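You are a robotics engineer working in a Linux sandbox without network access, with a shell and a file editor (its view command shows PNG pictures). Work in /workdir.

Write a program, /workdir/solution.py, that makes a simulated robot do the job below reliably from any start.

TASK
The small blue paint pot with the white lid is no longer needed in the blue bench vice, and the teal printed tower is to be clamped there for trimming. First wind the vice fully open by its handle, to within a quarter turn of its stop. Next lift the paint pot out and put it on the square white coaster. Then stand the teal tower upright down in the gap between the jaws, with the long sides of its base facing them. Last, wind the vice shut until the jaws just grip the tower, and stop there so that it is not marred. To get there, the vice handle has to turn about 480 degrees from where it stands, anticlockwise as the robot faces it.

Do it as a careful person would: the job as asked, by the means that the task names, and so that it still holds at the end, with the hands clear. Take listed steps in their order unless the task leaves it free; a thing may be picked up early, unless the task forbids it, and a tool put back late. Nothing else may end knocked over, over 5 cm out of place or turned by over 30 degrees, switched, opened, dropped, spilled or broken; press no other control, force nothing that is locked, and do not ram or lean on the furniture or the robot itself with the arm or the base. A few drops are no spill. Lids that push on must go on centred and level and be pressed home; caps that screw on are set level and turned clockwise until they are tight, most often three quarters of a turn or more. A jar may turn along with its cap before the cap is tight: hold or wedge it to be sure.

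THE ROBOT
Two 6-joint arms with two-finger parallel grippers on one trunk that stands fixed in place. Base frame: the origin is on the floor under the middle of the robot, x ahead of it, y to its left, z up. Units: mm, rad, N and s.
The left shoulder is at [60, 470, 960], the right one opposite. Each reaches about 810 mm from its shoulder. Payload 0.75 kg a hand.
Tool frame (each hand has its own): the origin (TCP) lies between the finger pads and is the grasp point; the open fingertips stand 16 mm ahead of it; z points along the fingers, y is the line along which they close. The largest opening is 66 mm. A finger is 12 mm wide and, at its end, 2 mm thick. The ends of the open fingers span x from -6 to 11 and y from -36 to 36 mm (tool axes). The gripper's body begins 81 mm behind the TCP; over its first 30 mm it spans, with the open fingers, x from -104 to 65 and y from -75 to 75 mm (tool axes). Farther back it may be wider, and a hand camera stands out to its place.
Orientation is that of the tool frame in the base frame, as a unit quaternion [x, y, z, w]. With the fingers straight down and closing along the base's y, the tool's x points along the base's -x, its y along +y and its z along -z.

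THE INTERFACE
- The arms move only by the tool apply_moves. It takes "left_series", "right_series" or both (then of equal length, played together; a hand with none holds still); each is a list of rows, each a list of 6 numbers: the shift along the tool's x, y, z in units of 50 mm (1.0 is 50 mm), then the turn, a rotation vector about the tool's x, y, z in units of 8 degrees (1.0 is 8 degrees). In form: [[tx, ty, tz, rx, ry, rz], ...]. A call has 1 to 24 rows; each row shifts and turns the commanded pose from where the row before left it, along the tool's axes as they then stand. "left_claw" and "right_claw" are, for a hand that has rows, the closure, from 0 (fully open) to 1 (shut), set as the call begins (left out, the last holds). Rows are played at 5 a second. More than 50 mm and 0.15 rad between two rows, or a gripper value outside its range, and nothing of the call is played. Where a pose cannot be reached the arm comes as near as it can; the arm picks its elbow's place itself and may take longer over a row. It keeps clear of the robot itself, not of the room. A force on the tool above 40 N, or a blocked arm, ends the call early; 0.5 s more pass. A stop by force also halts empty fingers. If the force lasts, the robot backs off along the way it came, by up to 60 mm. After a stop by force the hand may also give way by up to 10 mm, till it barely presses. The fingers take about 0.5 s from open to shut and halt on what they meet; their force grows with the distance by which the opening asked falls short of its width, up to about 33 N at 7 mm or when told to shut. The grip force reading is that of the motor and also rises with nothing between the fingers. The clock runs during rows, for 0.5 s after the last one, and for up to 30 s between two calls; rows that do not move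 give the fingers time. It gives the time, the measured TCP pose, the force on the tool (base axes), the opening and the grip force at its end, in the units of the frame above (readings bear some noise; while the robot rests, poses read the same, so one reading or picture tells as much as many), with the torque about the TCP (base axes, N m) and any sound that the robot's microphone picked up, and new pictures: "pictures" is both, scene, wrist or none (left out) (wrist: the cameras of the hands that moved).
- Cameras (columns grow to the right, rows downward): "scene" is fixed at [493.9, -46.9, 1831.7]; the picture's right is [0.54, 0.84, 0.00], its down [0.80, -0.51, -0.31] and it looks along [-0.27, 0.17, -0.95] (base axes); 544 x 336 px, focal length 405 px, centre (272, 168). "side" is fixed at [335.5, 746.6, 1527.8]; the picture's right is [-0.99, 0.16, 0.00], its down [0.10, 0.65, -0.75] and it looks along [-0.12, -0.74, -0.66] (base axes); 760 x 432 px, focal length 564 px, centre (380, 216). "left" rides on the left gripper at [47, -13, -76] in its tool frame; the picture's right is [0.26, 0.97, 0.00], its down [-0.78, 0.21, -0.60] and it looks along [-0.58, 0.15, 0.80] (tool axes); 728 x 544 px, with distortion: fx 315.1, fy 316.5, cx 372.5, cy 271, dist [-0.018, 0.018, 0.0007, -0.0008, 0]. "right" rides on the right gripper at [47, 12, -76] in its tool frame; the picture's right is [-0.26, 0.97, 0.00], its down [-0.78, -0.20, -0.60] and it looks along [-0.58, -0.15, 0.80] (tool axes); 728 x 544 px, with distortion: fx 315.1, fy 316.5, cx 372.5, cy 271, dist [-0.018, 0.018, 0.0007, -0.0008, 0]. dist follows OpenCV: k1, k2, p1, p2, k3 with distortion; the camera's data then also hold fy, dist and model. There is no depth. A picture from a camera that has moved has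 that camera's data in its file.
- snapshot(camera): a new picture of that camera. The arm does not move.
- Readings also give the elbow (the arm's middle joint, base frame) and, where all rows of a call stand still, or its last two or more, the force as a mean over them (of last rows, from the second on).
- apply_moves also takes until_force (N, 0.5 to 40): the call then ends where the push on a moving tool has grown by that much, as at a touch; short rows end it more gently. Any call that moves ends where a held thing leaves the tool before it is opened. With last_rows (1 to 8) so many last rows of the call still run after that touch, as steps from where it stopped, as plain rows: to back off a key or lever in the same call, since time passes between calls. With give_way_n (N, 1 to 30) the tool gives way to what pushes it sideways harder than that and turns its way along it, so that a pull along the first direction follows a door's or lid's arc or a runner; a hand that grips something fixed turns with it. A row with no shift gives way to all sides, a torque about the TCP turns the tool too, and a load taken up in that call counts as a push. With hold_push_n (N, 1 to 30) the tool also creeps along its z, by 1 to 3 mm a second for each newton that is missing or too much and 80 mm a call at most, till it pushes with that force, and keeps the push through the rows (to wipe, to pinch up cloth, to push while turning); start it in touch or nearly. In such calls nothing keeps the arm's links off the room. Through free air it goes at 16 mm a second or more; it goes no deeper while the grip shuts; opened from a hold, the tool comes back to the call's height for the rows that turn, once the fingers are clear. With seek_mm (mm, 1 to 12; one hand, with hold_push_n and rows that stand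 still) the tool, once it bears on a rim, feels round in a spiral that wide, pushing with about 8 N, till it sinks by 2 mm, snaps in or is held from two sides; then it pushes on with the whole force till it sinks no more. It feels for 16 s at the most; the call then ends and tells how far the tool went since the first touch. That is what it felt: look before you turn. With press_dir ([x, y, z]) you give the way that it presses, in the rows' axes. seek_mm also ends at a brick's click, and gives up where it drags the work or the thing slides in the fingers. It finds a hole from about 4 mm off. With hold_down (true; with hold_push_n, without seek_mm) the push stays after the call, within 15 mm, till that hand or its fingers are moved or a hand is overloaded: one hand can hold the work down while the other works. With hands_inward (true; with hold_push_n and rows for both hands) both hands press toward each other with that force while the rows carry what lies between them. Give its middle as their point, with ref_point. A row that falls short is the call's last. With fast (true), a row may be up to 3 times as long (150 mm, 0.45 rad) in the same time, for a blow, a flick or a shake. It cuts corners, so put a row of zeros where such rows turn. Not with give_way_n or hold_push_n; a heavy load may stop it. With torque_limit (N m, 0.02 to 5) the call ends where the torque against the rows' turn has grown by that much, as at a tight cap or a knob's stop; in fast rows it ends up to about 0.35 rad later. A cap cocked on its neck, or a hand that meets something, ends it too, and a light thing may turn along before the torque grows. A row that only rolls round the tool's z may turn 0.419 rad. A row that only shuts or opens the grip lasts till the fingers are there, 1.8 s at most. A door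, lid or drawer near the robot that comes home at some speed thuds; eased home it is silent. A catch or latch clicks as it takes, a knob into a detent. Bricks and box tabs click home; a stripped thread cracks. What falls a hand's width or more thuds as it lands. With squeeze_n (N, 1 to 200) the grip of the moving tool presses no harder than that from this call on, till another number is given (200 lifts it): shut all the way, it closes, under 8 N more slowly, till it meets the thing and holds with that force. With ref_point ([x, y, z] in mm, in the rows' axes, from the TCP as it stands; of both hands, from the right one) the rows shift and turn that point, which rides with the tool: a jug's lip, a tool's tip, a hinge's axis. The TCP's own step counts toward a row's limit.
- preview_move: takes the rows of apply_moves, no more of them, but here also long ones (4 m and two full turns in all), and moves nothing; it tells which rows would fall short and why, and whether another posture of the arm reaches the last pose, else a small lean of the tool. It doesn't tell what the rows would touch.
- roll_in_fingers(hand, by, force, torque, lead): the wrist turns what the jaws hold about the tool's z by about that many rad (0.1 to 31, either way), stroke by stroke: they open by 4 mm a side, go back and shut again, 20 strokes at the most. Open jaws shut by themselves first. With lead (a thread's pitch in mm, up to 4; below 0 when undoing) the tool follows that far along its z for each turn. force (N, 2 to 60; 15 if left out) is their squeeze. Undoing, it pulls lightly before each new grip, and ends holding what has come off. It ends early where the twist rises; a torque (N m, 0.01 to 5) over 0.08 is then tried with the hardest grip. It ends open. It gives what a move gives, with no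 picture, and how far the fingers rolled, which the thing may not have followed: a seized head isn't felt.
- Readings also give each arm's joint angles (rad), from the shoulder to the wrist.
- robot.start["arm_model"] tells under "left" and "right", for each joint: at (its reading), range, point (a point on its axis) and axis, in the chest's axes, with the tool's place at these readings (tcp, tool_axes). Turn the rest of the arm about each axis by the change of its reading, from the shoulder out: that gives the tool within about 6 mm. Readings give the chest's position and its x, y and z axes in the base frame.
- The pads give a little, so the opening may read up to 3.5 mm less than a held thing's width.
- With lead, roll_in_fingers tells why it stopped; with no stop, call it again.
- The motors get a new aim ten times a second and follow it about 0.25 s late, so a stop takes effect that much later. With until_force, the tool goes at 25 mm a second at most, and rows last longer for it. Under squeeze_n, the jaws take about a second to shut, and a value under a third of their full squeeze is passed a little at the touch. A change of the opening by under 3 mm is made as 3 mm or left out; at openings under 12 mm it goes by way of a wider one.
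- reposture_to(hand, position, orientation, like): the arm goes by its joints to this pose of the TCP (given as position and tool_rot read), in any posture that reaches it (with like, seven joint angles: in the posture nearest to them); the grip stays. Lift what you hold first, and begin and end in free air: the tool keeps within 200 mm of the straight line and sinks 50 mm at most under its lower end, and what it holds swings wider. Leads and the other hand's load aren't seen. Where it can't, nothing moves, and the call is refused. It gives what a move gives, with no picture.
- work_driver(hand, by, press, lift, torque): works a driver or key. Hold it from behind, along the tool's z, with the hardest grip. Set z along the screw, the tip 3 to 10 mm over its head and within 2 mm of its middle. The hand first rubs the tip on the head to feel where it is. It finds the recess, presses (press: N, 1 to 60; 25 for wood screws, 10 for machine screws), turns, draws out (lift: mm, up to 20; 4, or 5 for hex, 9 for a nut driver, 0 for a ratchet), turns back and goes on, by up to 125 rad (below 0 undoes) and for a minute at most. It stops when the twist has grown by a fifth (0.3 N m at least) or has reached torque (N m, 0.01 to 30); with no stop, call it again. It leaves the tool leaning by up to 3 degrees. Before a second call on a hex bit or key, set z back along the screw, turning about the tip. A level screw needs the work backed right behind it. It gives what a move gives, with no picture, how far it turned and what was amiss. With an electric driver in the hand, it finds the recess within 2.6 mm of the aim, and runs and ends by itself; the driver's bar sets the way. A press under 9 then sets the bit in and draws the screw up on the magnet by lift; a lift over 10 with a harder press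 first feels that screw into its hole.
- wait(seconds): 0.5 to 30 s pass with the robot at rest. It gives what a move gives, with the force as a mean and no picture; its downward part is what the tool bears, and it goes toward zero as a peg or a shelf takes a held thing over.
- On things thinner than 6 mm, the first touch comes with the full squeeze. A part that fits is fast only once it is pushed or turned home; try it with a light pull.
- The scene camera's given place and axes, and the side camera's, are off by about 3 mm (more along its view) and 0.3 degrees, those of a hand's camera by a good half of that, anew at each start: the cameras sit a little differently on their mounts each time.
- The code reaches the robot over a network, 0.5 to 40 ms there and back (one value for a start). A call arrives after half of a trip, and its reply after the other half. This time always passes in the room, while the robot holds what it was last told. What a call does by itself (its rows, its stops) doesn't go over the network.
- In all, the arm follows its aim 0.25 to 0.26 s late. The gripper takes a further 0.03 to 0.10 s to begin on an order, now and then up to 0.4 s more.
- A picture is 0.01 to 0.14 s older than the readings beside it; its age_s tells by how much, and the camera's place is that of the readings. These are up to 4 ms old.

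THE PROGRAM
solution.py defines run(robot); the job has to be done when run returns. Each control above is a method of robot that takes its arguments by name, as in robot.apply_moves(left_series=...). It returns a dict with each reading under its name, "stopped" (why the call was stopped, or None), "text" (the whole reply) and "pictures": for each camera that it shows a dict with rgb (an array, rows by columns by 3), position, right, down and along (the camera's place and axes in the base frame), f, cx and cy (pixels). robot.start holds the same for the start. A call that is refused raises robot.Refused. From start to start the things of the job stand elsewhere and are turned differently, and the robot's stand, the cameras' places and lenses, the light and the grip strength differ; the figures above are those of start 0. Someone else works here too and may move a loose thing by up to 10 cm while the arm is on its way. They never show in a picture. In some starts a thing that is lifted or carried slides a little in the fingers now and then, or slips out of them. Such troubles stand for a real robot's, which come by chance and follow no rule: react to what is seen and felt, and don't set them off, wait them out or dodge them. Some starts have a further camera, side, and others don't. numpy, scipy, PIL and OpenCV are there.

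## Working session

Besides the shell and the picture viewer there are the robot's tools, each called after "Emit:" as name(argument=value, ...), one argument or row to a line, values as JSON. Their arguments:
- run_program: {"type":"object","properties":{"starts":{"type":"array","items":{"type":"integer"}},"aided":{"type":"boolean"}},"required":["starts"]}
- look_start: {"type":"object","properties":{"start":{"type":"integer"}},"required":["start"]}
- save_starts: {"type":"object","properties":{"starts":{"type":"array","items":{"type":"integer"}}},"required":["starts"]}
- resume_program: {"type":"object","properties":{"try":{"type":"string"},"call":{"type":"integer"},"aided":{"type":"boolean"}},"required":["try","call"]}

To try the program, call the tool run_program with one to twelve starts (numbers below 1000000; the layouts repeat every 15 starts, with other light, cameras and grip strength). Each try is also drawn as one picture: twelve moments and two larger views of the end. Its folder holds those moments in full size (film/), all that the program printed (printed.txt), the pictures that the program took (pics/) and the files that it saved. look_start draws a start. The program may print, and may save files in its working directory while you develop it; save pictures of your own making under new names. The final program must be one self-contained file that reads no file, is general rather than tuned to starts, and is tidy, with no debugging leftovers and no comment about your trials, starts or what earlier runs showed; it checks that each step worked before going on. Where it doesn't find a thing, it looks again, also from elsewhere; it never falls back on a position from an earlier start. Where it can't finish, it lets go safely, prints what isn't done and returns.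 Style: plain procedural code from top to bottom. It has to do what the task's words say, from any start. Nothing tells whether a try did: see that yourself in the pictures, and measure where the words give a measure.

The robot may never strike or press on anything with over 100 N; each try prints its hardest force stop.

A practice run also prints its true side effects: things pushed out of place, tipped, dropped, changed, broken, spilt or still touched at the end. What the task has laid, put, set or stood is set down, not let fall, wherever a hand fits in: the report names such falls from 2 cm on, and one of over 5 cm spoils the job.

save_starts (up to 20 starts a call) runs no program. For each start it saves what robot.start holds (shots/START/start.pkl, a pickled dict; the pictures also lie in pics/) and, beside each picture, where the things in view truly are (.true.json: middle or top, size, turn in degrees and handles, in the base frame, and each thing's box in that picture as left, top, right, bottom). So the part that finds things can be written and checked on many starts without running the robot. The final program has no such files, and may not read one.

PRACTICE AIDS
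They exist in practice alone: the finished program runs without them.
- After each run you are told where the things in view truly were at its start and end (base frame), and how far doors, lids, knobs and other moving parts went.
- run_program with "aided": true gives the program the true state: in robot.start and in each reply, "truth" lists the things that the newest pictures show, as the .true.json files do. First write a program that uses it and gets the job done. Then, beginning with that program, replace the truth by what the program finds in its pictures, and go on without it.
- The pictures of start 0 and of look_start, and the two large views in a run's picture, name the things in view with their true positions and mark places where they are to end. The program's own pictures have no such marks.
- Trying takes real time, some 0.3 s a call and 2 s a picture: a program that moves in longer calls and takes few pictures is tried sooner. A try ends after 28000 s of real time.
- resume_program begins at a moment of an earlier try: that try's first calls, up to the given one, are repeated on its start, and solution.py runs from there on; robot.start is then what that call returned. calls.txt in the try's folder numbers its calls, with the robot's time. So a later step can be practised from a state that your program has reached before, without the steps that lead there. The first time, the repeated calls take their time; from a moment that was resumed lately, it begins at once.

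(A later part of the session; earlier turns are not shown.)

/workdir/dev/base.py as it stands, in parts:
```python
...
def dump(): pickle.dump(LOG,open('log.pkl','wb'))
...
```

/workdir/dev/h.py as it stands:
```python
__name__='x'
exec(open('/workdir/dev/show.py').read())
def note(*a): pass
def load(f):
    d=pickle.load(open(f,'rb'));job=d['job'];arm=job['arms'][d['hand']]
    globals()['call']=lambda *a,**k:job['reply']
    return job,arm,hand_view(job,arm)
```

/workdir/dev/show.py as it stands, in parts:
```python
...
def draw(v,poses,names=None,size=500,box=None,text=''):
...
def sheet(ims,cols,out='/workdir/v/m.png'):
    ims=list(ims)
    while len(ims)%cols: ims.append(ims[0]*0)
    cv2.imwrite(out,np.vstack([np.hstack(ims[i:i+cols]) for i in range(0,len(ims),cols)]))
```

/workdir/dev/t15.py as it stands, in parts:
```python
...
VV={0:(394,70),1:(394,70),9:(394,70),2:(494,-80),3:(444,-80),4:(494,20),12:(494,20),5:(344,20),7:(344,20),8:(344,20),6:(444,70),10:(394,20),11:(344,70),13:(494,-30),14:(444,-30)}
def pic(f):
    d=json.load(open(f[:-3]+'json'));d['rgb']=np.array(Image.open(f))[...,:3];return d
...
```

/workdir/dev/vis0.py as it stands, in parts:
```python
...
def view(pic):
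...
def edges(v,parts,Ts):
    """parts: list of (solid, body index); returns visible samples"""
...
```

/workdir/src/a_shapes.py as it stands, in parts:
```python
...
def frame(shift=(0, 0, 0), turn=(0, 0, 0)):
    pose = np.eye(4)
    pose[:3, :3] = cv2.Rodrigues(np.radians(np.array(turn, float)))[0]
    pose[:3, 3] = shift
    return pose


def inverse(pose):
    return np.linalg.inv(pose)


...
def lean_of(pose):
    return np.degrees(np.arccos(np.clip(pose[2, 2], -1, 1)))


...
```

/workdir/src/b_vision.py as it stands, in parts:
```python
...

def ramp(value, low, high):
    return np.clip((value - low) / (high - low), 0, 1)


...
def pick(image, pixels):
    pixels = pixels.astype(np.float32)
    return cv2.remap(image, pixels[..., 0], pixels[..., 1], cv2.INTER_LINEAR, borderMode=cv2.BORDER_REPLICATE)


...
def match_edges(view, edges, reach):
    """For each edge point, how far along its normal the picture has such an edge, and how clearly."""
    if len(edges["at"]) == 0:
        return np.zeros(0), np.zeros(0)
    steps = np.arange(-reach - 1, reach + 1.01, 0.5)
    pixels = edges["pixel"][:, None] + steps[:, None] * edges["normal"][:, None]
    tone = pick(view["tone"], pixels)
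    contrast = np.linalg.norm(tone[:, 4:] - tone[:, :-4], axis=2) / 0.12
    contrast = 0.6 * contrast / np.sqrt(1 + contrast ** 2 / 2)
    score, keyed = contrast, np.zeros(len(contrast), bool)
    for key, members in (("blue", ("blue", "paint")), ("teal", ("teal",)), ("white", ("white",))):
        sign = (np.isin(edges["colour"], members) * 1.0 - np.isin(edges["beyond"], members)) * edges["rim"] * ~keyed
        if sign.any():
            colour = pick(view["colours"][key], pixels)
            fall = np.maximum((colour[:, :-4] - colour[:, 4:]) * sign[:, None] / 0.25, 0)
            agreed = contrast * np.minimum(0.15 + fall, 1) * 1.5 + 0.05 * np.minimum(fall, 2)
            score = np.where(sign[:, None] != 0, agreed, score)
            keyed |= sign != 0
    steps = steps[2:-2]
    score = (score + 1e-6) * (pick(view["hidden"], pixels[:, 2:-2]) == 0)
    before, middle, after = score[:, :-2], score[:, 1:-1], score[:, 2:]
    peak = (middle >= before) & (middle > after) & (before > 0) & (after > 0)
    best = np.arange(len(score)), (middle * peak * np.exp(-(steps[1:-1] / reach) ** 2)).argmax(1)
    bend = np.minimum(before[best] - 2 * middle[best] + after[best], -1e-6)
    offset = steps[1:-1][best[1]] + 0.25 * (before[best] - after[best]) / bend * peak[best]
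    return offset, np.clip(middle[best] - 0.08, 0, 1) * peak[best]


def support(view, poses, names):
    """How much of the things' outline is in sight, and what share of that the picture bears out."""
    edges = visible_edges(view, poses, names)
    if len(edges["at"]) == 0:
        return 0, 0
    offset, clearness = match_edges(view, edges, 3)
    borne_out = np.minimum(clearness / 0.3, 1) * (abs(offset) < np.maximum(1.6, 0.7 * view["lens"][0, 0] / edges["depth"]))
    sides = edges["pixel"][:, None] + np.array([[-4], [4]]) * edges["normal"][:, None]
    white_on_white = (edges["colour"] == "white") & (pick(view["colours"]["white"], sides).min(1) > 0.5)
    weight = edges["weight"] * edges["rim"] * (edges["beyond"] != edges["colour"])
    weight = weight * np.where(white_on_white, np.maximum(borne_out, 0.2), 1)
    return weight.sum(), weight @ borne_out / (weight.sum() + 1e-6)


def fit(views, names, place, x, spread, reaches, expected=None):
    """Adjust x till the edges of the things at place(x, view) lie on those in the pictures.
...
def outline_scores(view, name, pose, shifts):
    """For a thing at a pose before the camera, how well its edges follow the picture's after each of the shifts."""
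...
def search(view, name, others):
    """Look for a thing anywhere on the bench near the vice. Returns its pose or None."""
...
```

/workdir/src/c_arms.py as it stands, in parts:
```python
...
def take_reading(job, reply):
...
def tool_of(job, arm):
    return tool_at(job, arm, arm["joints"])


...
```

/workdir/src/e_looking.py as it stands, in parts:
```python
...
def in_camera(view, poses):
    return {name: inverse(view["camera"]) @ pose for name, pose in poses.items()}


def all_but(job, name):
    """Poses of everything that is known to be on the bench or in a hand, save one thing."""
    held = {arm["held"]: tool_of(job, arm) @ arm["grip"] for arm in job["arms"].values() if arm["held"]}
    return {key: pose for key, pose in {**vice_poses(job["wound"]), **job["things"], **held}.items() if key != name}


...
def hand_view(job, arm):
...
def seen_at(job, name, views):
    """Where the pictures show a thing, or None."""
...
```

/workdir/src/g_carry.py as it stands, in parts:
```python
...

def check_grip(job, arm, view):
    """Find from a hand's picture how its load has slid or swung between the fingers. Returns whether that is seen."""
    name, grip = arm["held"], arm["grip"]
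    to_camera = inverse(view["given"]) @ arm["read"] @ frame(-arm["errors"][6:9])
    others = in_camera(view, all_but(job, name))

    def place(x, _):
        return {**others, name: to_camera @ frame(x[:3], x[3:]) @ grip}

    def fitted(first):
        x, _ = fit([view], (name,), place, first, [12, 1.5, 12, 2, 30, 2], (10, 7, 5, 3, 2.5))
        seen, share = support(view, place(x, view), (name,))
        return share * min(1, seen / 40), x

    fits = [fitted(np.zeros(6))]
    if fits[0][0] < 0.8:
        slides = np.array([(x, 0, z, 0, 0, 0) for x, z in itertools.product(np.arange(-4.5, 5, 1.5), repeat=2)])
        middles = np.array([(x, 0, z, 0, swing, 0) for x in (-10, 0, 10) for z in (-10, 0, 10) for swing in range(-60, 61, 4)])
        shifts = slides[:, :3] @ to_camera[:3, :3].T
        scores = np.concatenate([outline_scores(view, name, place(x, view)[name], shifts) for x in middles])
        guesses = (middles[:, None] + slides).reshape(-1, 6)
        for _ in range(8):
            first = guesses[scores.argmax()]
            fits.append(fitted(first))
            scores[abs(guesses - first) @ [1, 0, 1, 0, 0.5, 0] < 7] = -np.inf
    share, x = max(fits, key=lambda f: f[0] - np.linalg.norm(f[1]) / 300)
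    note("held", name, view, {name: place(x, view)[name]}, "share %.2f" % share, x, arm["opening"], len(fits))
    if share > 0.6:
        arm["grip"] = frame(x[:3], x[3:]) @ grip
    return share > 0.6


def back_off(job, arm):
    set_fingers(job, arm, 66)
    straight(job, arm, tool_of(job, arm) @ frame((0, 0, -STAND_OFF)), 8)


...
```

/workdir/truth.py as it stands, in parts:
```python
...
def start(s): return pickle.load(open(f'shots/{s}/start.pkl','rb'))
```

View /workdir/v/m.png

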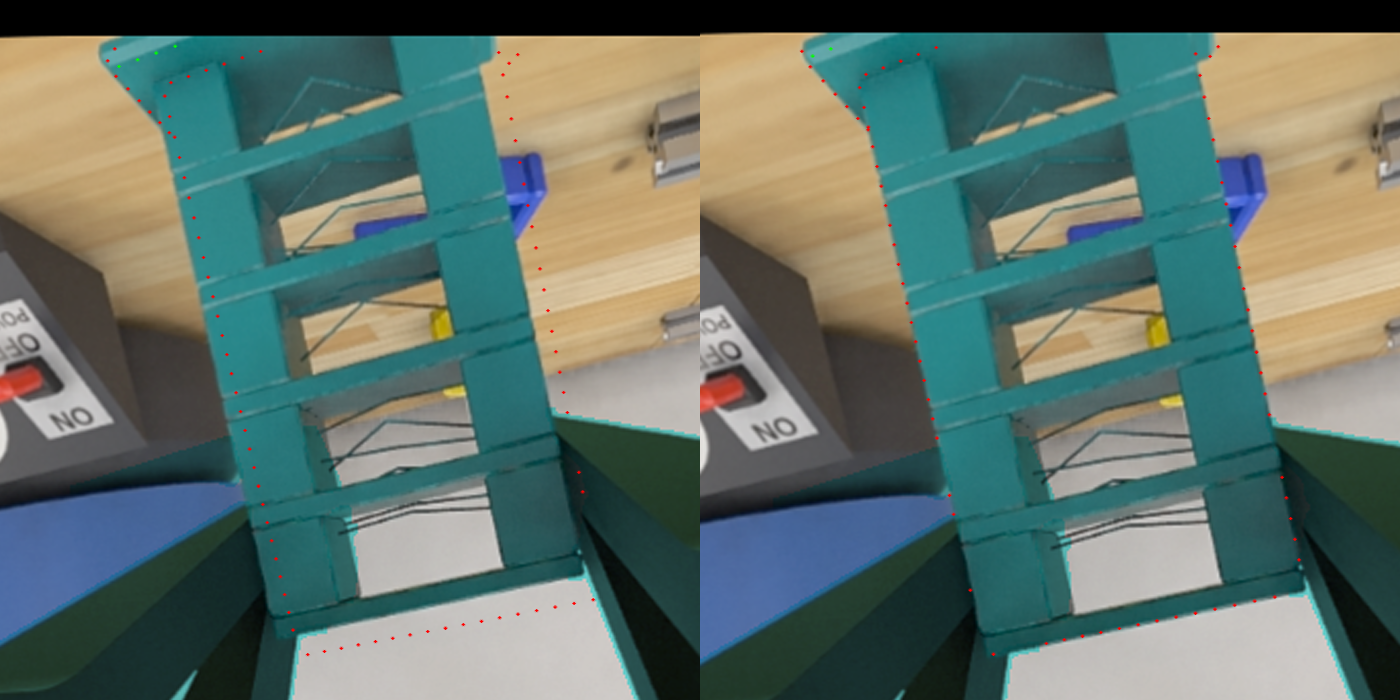

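```bash
cd /workdir && python3 - <<'EOF'
p='src/g_carry.py';s=open(p).read()
a=s.index('def check_grip');b=s.index('def back_off')
s=s[:a]+'''def check_grip(job, arm, view):
    """Find from a hand's picture how its load has slid or swung between the fingers. Returns whether that is seen."""
    name, grip = arm["held"], arm["grip"]
    to_camera = inverse(view["given"]) @ arm["read"] @ frame(-arm["errors"][6:9])
    others = in_camera(view, all_but(job, name))

    def place(x, _):
        return {**others, name: to_camera @ frame(x[:3], x[3:]) @ grip}

    def fitted(first, spread):
        x, _ = fit([view], (name,), place, first, spread, (10, 7, 5, 3, 2.5))
        seen, share = support(view, place(x, view), (name,))
        return seen * (share - 0.35) - np.linalg.norm(x) / 3, share * min(1, seen / 40), x

    slides = np.array([(*shift, 0, 0, 0) for shift in itertools.product(np.linspace(-4, 4, 6), (-2, 0, 2), np.linspace(-4, 4, 6))])
    middles = np.array([(x, 0, z, 0, swing, 0) for x in (-10, 0, 10) for z in (-10, 0, 10) for swing in range(-60, 61, 4)])
    shifts = slides[:, :3] @ to_camera[:3, :3].T
    scores = np.concatenate([outline_scores(view, name, place(x, view)[name], shifts) for x in middles])
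    guesses = (middles[:, None] + slides).reshape(-1, 6)
    near = np.flatnonzero(abs(guesses) @ [1, 0, 1, 0, 1, 0] < 5)
    unmoved = max((fitted(first, [1.5, 2, 1.5, 1, 1, 1]) for first in (np.zeros(6), guesses[near[scores[near].argmax()]])),
                  key=lambda f: f[0])
    fits = [(1.15 * unmoved[0] + 5, *unmoved[1:]), fitted(unmoved[2], [12, 2, 12, 2, 30, 2])]
    for _ in range(8):
        first = guesses[scores.argmax()]
        fits.append(fitted(first, [12, 2, 12, 2, 30, 2]))
        scores[abs(guesses - first) @ [1, 0, 1, 0, 0.5, 0] < 7] = -np.inf
    _, share, x = max(fits, key=lambda f: f[0])
    note("held", name, view, {name: place(x, view)[name]}, "share %.2f" % share, x, arm["opening"], [int(f[0]) for f in fits])
    if share > 0.55:
        arm["grip"] = frame(x[:3], x[3:]) @ grip
    return share > 0.55


'''+s[b:]
open(p,'w').write(s)
p='src/b_vision.py';s=open(p).read()
s=s.replace('''    offset, clearness = match_edges(view, edges, 3)
    borne_out = np.minimum(clearness / 0.3, 1) * (abs(offset) < np.maximum(1.6, 0.7 * view["lens"][0, 0] / edges["depth"]))
''','''    allowed = np.clip(0.7 * view["lens"][0, 0] / edges["depth"], 1.6, 4)
    offset, clearness = match_edges(view, edges, round(allowed.max() + 1))
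    borne_out = np.minimum(clearness / 0.3, 1) * (abs(offset) < allowed)
''')
open(p,'w').write(s)
EOF
cat > dev/t18.py <<'EOF'
__name__='x'
exec(open('/workdir/dev/t15.py').read())
exec(open('/workdir/dev/h.py').read())
from multiprocessing import Pool
cv2.setNumThreads(1)
def note(*a):
    if a[0]=='held': globals()['LAST']=a
def one(f):
    job,arm,v=load(f);name=arm['held'];s=int(re.search(r'start(\d+)',f)[1]);V=np.r_[VV[s%15],860]+[2,0,0]
    T=[t for t in job['reply'].get('truth') or [] if t['name'].endswith(name)]
    p0=tool_of(job,arm)@arm['grip'];t0=time.time();ok=check_grip(job,arm,v);p=tool_of(job,arm)@arm['grip']
    if not T: return f,None,''
    e=p[:3,3]+V-T[0]['centre'];de=lean_of(p)-T[0]['tilt']
    txt='%s %s %s %s x%s err %s tilt %.0f (before %.0f) %s %.1fs'%(f[5:-4],name,ok,LAST[4],LAST[5][[0,1,2,4]].round(1),e.round(),de,lean_of(p0)-T[0]['tilt'],LAST[-1][:6],time.time()-t0)
    return f,(np.linalg.norm(e),abs(de),ok),txt,draw(v,LAST[3],size=300,text=f[9:-4])
fs=sorted(sum([glob.glob('runs/%s*/held*.pkl'%a) for a in sys.argv[1:]],[]))
R=[r for r in Pool(2).map(one,fs) if r[1]]
bad=[r for r in R if r[1][0]>5.5 or r[1][1]>3.5 or not r[1][2]]
for r in bad: print(r[2])
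E=np.array([r[1] for r in R]);print(len(R),'median',np.median(E,0),'p90',np.percentile(E,90,axis=0),R[0][2][-5:])
if bad: sheet([r[3] for r in bad][:18],6)
EOF
OMP_NUM_THREADS=1 OPENBLAS_NUM_THREADS=1 python3 dev/t18.py 017 019
```

```text
Traceback (most recent call last):
  File "/workdir/dev/t18.py", line 17, in <module>
    R=[r for r in Pool(2).map(one,fs) if r[1]]
                  ~~~~~~~~~~~^^^^^^^^
_pickle.PicklingError: Can't pickle <function one at 0x7f295e5696c0>: import of module 'x' failed
```

```bash
cd /workdir && sed -i "s/^from multiprocessing import Pool/__name__='__main__'\nfrom multiprocessing import Pool/" dev/t18.py && export OMP_NUM_THREADS=1 OPENBLAS_NUM_THREADS=1 && python3 dev/t18.py 017 019
```

```text
017_start21/held031 pot True share 0.64 x[ 0.2  0.5  0.6 -0.3] err [-5.  0.  3.] tilt -2 (before -3) [32, 28, 28, 28, 28, 28] 1.0s
017_start21/held036 pot False share 0.54 x[-0.   0.2 -0.2  0.3] err [-7. -5.  2.] tilt -1 (before -1) [23, 16, 16, 16, 16, 16] 1.0s
017_start21/held041 pot True share 0.63 x[ 0.3 -0.2  0.   0.2] err [-8. -6.  2.] tilt 0 (before 0) [31, 20, 20, 20, 20, 20] 1.0s
019_start26/held028 pot False share 0.51 x[-1.2  0.3 -0.9 -5.9] err [ 1. -2. -1.] tilt -6 (before -6) [-10, 20, 20, 20, 20, 20] 1.1s
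019_start26/held029 pot True share 0.59 x[-0.1 -0.  -0.1  0.1] err [-3. -2.  3.] tilt -5 (before -5) [34, 29, 29, 29, 29, 29] 1.1s
019_start26/held031 pot True share 0.58 x[-0.2  0.1 -0.1  0.1] err [-4. -2.  2.] tilt -5 (before -4) [32, 27, 26, 26, 27, 26] 1.1s
019_start26/held051 tower False share 0.53 x[-0.  -2.3  0.1 -0.1] err [-0.  2.  3.] tilt -4 (before -4) [20, 14, -1, 10, 14, -1] 0.7s
019_start27/held034 pot False share 0.52 x[-0.  -1.  -0.9 -1.6] err [ 2. -1.  2.] tilt 1 (before 1) [17, 18, 2, 1, 18, 2] 0.9s
019_start27/held059 pot False share 0.54 x[-0.7  0.6  0.6 -0.3] err [ 0. -0. -1.] tilt 0 (before 0) [25, 17, 17, 17, -31, 17] 1.0s
019_start29/held032 pot True share 0.72 x[ 4.8 -0.2 -1.2 -7.4] err [-2. -0.  0.] tilt 6 (before -0) [8, 8, 11, 8, 21, 6] 0.9s
019_start29/held033 pot True share 0.87 x[-0.1  0.3 -0.2 -0.1] err [1. 1. 2.] tilt -6 (before -6) [40, 29, 9, 28, 10, 9] 0.9s
019_start29/held035 pot True share 0.82 x[-0.2  0.  -0.1 -0.1] err [2. 1. 3.] tilt -9 (before -9) [26, 18, 4, 9, 8, 8] 0.9s
86 median [1.67 0.6  1.  ] p90 [3.47 1.7  1.  ]  1.1s
```

View /workdir/v/m.png

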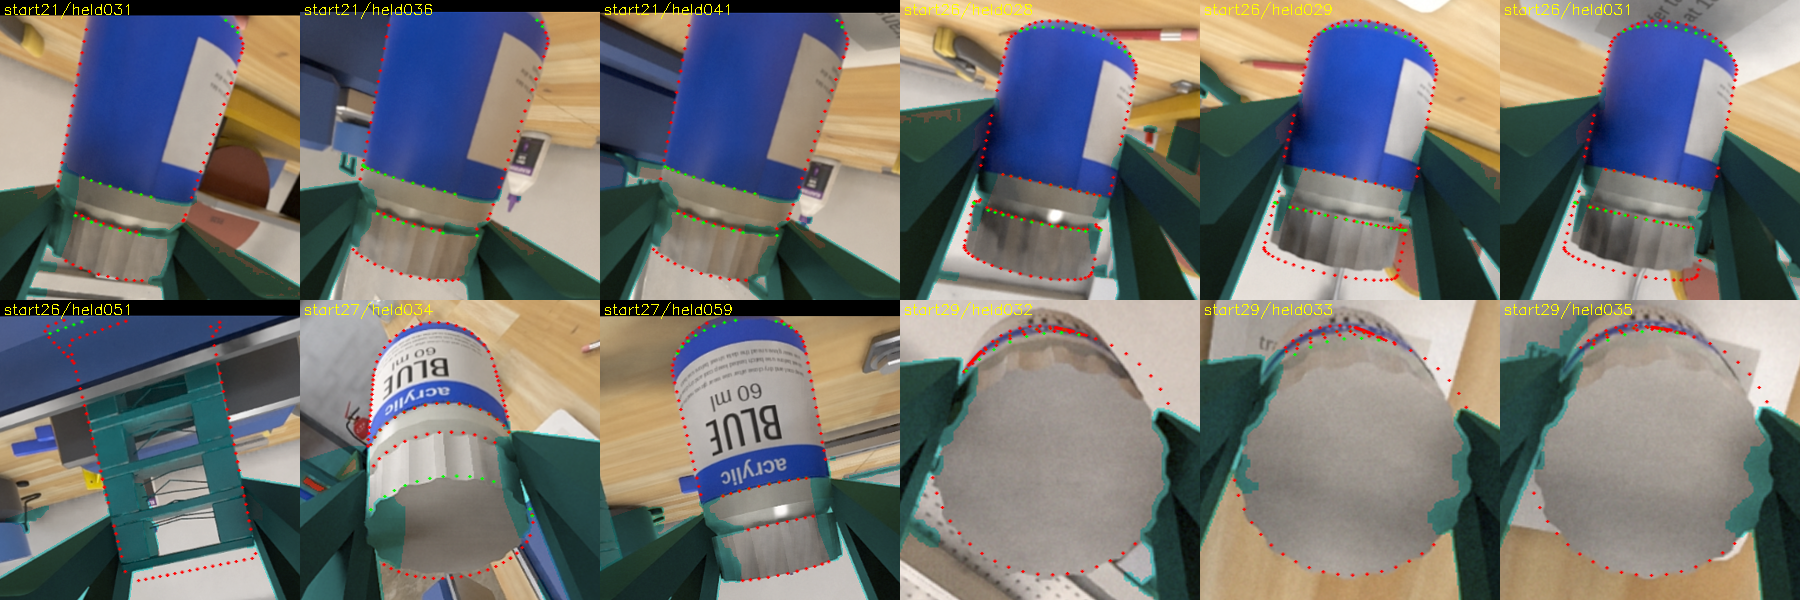

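```bash
cd /workdir && cat > dev/t19.py <<'EOF'
__name__='x'
exec(open('/workdir/dev/t15.py').read())
__name__='__main__'
from multiprocessing import Pool
import os
cv2.setNumThreads(1)
def note(*a): pass
def loadview(f):
    d=pickle.load(open(f,'rb'));job=pickle.loads(d['job']);arm=job['arms'][d['hand']];r=d['reply'];D=os.path.dirname(f)
    n=[int(l.split()[0]) for l in open(D+'/calls.txt') if l[0].isdigit() and abs(float(l.split()[1])-r['clock'])<.06]
    p=[g for k in n for g in glob.glob('%s/pics/%03d_%s.png'%(D,k,d['hand']))][0]
    r['pictures']={d['hand']:pic(p)};take_reading(job,r)
    globals()['call']=lambda *a,**k:r
    return job,arm,hand_view(job,arm)
def true_pose(t,V,name):
    c=np.array(t['centre'])-V
    if name=='coaster': return frame(c+[0,0,3])
    if name=='tower': return frame(c,(0,0,t['yaw']+90))
    return frame(c,(0,0,t['yaw']+180))@frame(turn=(0,t['tilt'],0))
def one(f):
    job,arm,v=loadview(f);s=int(re.search(r'start(\d+)',f)[1]);V=np.r_[VV[s%15],860]+[2,0,0];out=[]
    for name in ('pot','tower','coaster'):
        T=[t for t in job['reply'].get('truth') or [] if t['name'].endswith(name)]
        if not T or any(a['held']==name for a in job['arms'].values()): continue
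        tp=true_pose(T[0],V,name);P=in_camera(v,{**all_but(job,name),name:tp})
        seen=support(v,P,(name,))[0];full=support(dict(v,hidden=v['hidden']*0),{name:P[name]},(name,))[0]
        if P[name][2,3]<40 or seen<60 or seen<.6*full: continue
        for mode in ('prior','search'):
            j=dict(job,things={k:p for k,p in job['things'].items() if k!=name or mode=='prior'})
            if mode=='prior' and name not in j['things']: continue
            p=seen_at(j,name,[v])
            e=None if p is None else (np.linalg.norm(p[:3,3]-tp[:3,3]),abs(lean_of(p)-T[0]['tilt']))
            out.append((name,mode,e,f[5:-4],int(seen),None if (e is not None and e[0]<7 and e[1]<6) else draw(v,{name:P[name] if p is None else inverse(v['camera'])@p},size=300,text='%s %s %s'%(f[14:-10],mode[0],'none' if e is None else np.round(e)))))
    return out
if __name__=='__main__' and len(sys.argv)>1 and sys.argv[0].endswith('t19.py'):
  fs=sorted(sum([glob.glob('runs/%s*/view*.pkl'%a) for a in sys.argv[1:]],[]))
  R=sum(Pool(2).map(one,fs),[])
  for name in ('pot','tower','coaster'):
    for mode in ('prior','search'):
        r=[x for x in R if x[:2]==(name,mode)];E=np.array([x[2] for x in r if x[2]])
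        print(name,mode,len(r),'none',sum(x[2] is None for x in r),'bad',sum(x[2] is not None and x[5] is not None for x in r),'median',np.median(E,0))
  bad=[x for x in R if x[5] is not None];bad.sort(key=lambda x:(x[2] is None,x[1]))
  pickle.dump(bad,open('v/bad.pkl','wb'))
  sheet([x[5] for x in bad][:24],6)
EOF
export OMP_NUM_THREADS=1 OPENBLAS_NUM_THREADS=1; time python3 dev/t19.py 019
```

```text
multiprocessing.pool.RemoteTraceback: 
"""
Traceback (most recent call last):
  File "/workdir/dev/t19.py", line 21, in one
    job,arm,v=loadview(f);s=int(re.search(r'start(\d+)',f)[1]);V=np.r_[VV[s%15],860]+[2,0,0];out=[]
              ~~~~~~~~^^^
  File "/workdir/dev/t19.py", line 11, in loadview
    p=[g for k in n for g in glob.glob('%s/pics/%03d_%s.png'%(D,k,d['hand']))][0]
      ~~~~~~~~~~~~~~~~~~~~~~~~~~~~~~~~~~~~~~~~~~~~~~~~~~~~~~~~~~~~~~~~~~~~~~~~^^^
IndexError: list index out of range
"""

The above exception was the direct cause of the following exception:

Traceback (most recent call last):
  File "/workdir/dev/t19.py", line 37, in <module>
    R=sum(Pool(2).map(one,fs),[])
          ~~~~~~~~~~~^^^^^^^^
IndexError: list index out of range

real	0m1.215s
user	0m1.127s
sys	0m0.094s
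```

View /workdir/v/m.png

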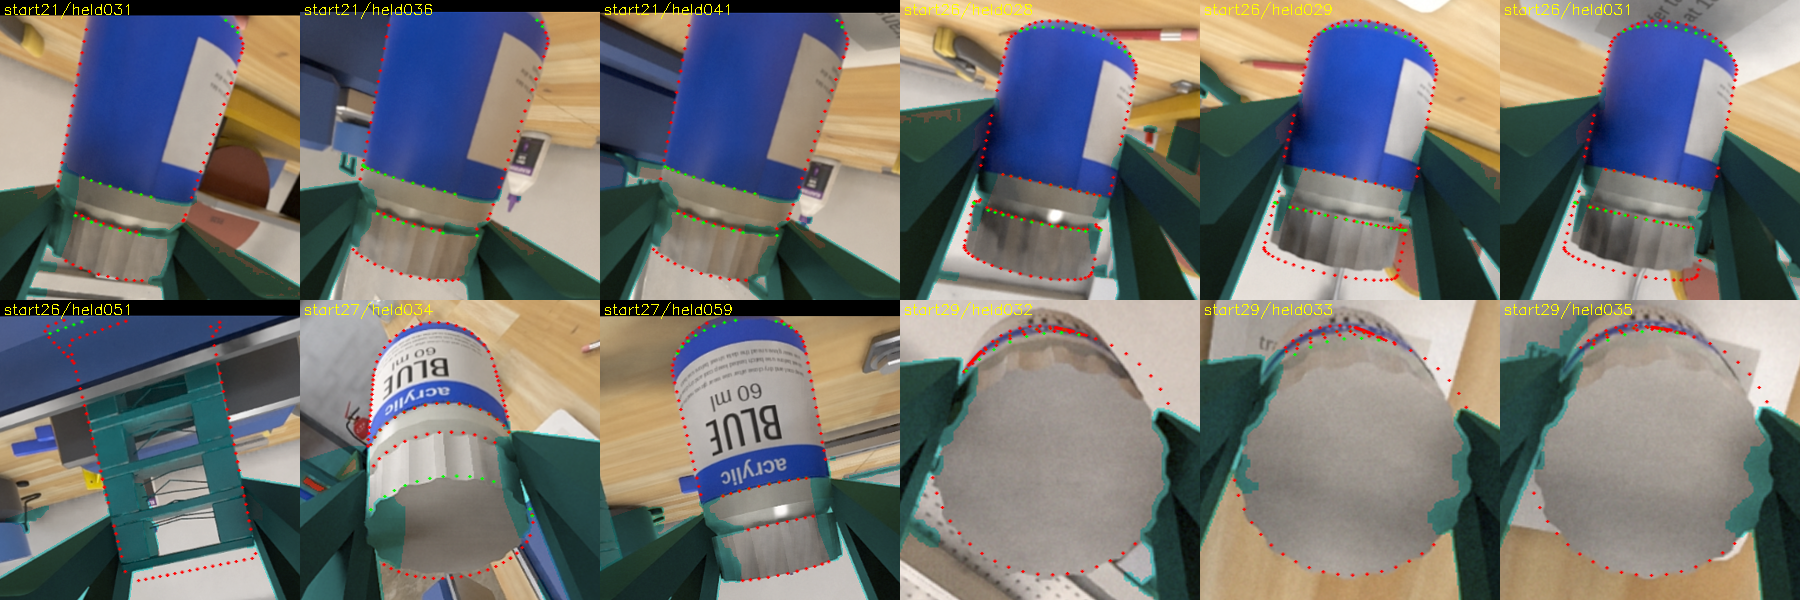

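```bash
cd /workdir && head -8 runs/019_start21/calls.txt; ls runs/019_start21/pics | grep png | sed -n 5,12p | tr '\n' ' '; ls runs/019_start21/view*.pkl | head -3; ls runs/019_start21/pics/*t.png | wc -l;  ls runs/019_start21/view*.pkl | wc -l
```

```text
1 2.4 s apply_moves
2 4.2 s apply_moves
3 4.2 s snapshot
4 4.2 s snapshot
5 12.3 s apply_moves
6 13.2 s apply_moves
7 17.3 s apply_moves
8 18.2 s apply_moves
003_scene.png 004_side.png 007_right.png 009_right.png 014_left.png 016_left.png 019_left.png 021_left.png runs/019_start21/view006_00132.pkl
runs/019_start21/view007_00182.pkl
runs/019_start21/view008_00272.pkl
36
34
```

```bash
cd /workdir && python3 - <<'EOF'
p='dev/t19.py';s=open(p).read()
a=s.index("    n=[int(l.split");b=s.index("    r['pictures']=")
s=s[:a]+"    p=sorted(g for g in glob.glob(D+'/pics/*t.png') if '/000_' not in g)[sorted(glob.glob(D+'/view*.pkl'),key=lambda g:g[-9:]).index(f)]\n"+s[b:]
open(p,'w').write(s)
EOF
export OMP_NUM_THREADS=1 OPENBLAS_NUM_THREADS=1; time python3 dev/t19.py 019 2>&1 | tail -8
```

```text
pot prior 75 none 4 bad 2 median [1.19 0.86]
pot search 75 none 44 bad 3 median [1.64 0.87]
tower prior 59 none 0 bad 0 median [2.16 0.3 ]
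tower search 65 none 3 bad 6 median [2.35 0.26]
coaster prior 97 none 0 bad 0 median [1.79 0.26]
coaster search 97 none 4 bad 2 median [1.63 0.23]
real	0m56.335s
user	1m48.868s
sys	0m1.444s
```

View /workdir/v/m.png

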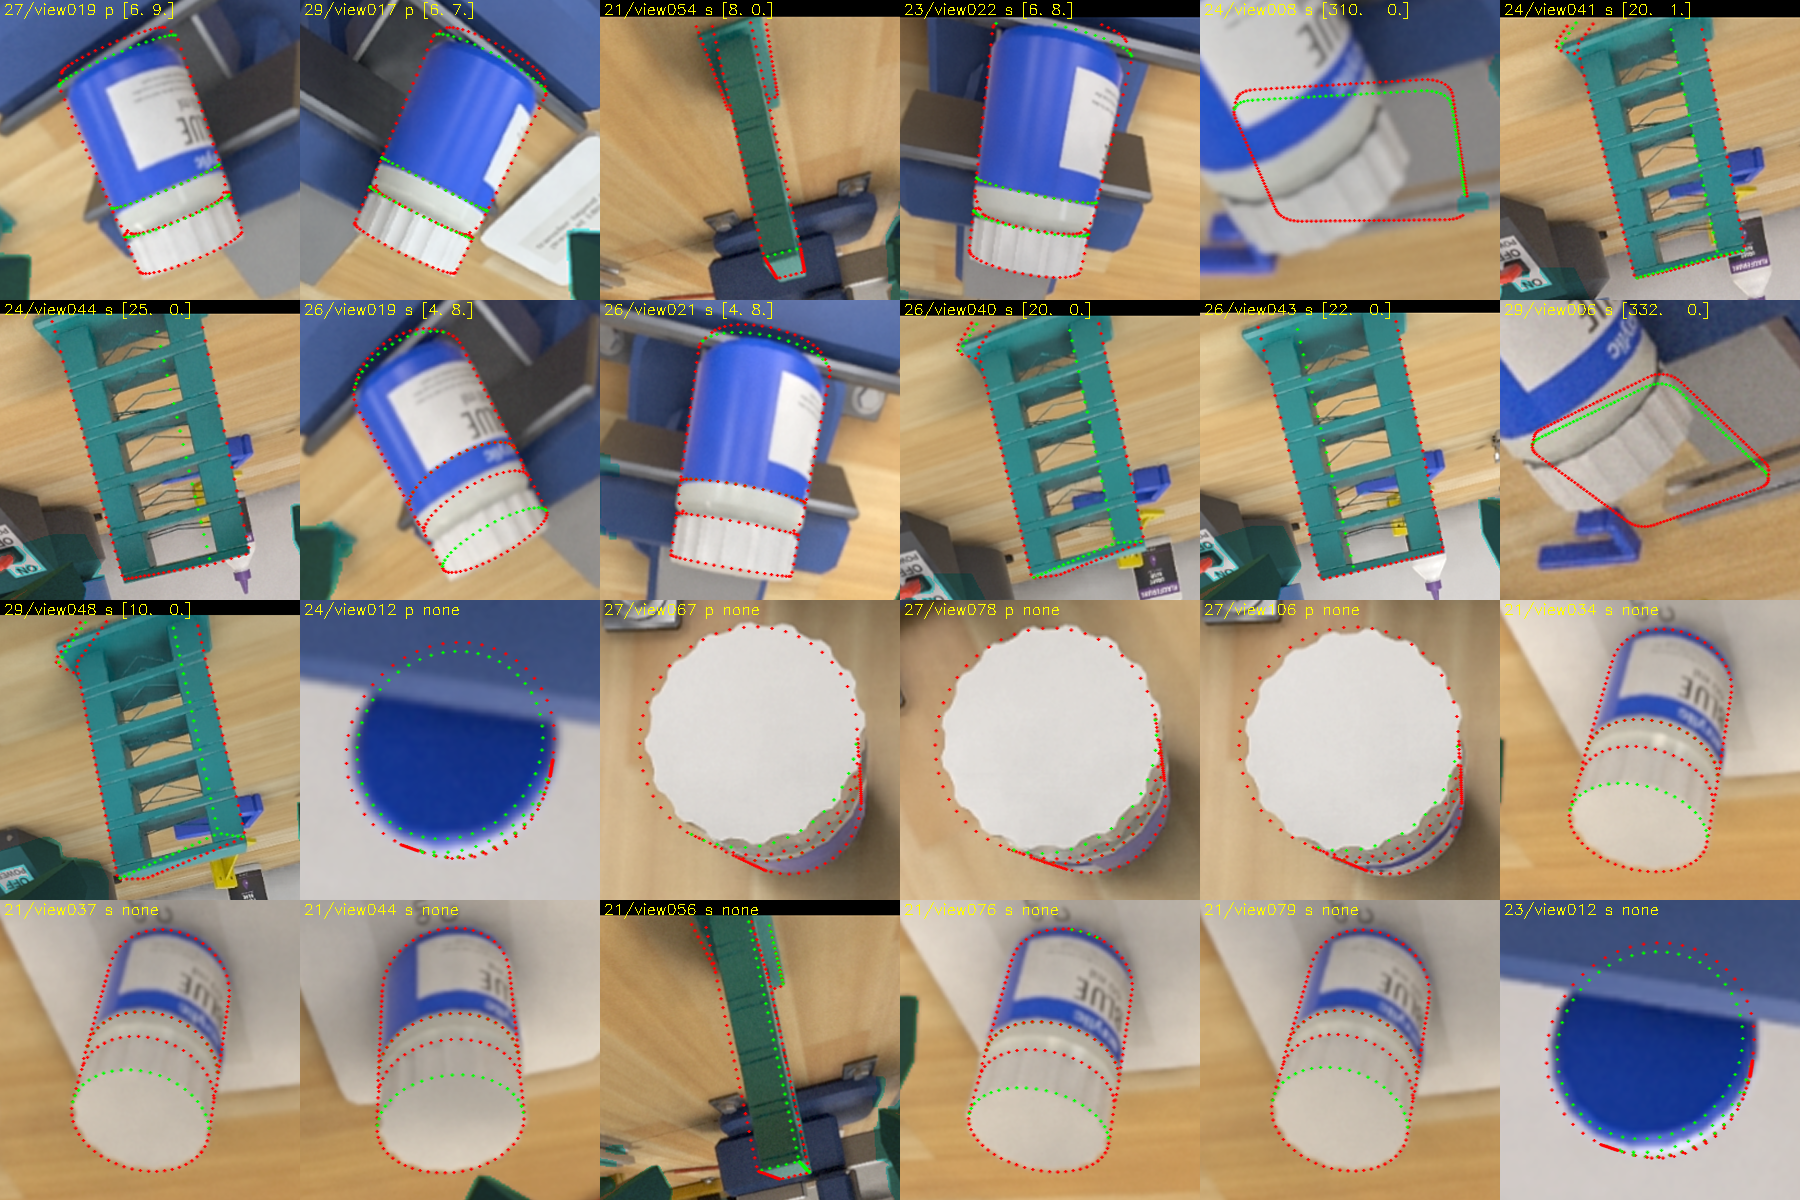

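```bash
cd /workdir && cp -r src bak/src_ctx4a && python3 - <<'EOF'
p='src/b_vision.py';s=open(p).read()
a=s.index('    score, keyed = contrast');b=s.index('    steps = steps[2:-2]')
s=s[:a]+'''    agreed, keyed = np.zeros_like(contrast), np.zeros(len(contrast), bool)
    for key, members in (("blue", ("blue", "paint")), ("paint", ("paint",)), ("teal", ("teal",)), ("white", ("white",))):
        sign = (np.isin(edges["colour"], members) * 1.0 - np.isin(edges["beyond"], members)) * edges["rim"]
        if sign.any():
            colour = pick(view["colours"][key], pixels)
            agreed = np.maximum(agreed, (colour[:, :-4] - colour[:, 4:]) * sign[:, None] / 0.25)
            keyed |= sign != 0
    plain = np.where(edges["name"] == "pot", PLAIN, 0.15)[:, None]    # the pot's label and gloss hide its colours
    score = np.where(keyed[:, None], contrast * np.minimum(plain + agreed, 1) * 1.5 + 0.05 * np.minimum(agreed, 2), contrast)
'''+s[b:]
s=s.replace("def ramp(","PLAIN = 0.4\n\n\ndef ramp(")
open(p,'w').write(s)
EOF
export OMP_NUM_THREADS=1 OPENBLAS_NUM_THREADS=1
for v in 0.15 0.4 0.6; do sed -i "s/^PLAIN = .*/PLAIN = $v/" src/b_vision.py; echo PLAIN $v; python3 dev/t18.py 017 019 | cut -c1-90 | grep -v "017_start21"; python3 dev/t19.py 019 2>&1 | head -2; done
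```

```text
PLAIN 0.15
019_start21/held061 tower True share 0.82 x[ 0.3 -1.6 -0.5  0.2] err [-1.  4. -5.] tilt 1 
019_start26/held028 pot False share 0.51 x[-1.2  0.3 -1.  -6. ] err [ 1. -2. -1.] tilt -6 
019_start26/held029 pot True share 0.59 x[-0.1 -0.1  0.   0.1] err [-3. -2.  3.] tilt -5 (
019_start26/held031 pot True share 0.59 x[-0.2  0.1 -0.   0.1] err [-4. -2.  2.] tilt -5 (
019_start26/held051 tower False share 0.53 x[-0.  -2.3  0.1 -0.1] err [-0.  2.  3.] tilt -
019_start27/held034 pot False share 0.52 x[ 0.  -1.  -0.9 -1.6] err [ 2. -1.  2.] tilt 1 (
019_start29/held032 pot True share 0.72 x[ 3.8 -0.4 -1.5 -6.3] err [-2.  0.  1.] tilt 5 (b
019_start29/held033 pot True share 0.87 x[-0.1  0.3 -0.2 -0.1] err [1. 1. 2.] tilt -6 (bef
019_start29/held035 pot True share 0.83 x[-0.2  0.  -0.1 -0.1] err [2. 1. 3.] tilt -9 (bef
86 median [1.68 0.61 1.  ] p90 [3.63 1.68 1.  ]  0.9s
pot prior 75 none 2 bad 1 median [1.18 0.83]
pot search 75 none 46 bad 4 median [1.76 0.74]
PLAIN 0.4
019_start21/held061 tower True share 0.82 x[ 0.3 -1.6 -0.5  0.2] err [-1.  4. -5.] tilt 1 
019_start26/held051 tower False share 0.53 x[-0.  -2.3  0.1 -0.1] err [-0.  2.  3.] tilt -
019_start29/held033 pot True share 0.89 x[-0.1  0.3 -0.2 -0.1] err [1. 1. 2.] tilt -6 (bef
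019_start29/held035 pot True share 0.90 x[-0.2  0.  -0.1 -0.2] err [2. 1. 3.] tilt -9 (bef
86 median [1.63 0.58 1.  ] p90 [3.5  1.29 1.  ]  0.9s
pot prior 91 none 0 bad 6 median [1.41 0.85]
pot search 91 none 59 bad 6 median [1.82 0.83]
PLAIN 0.6
019_start21/held061 tower True share 0.82 x[ 0.3 -1.6 -0.5  0.2] err [-1.  4. -5.] tilt 1 
019_start26/held051 tower False share 0.53 x[-0.  -2.3  0.1 -0.1] err [-0.  2.  3.] tilt -
019_start29/held033 pot True share 0.89 x[-0.1  0.3 -0.2 -0.1] err [1. 1. 2.] tilt -6 (bef
019_start29/held035 pot True share 0.90 x[-0.2 -0.  -0.1 -0.2] err [2. 1. 3.] tilt -9 (bef
86 median [1.63 0.57 1.  ] p90 [3.45 1.31 1.  ]  1.0s
pot prior 97 none 0 bad 11 median [1.52 0.79]
pot search 97 none 62 bad 9 median [1.95 0.94]
```

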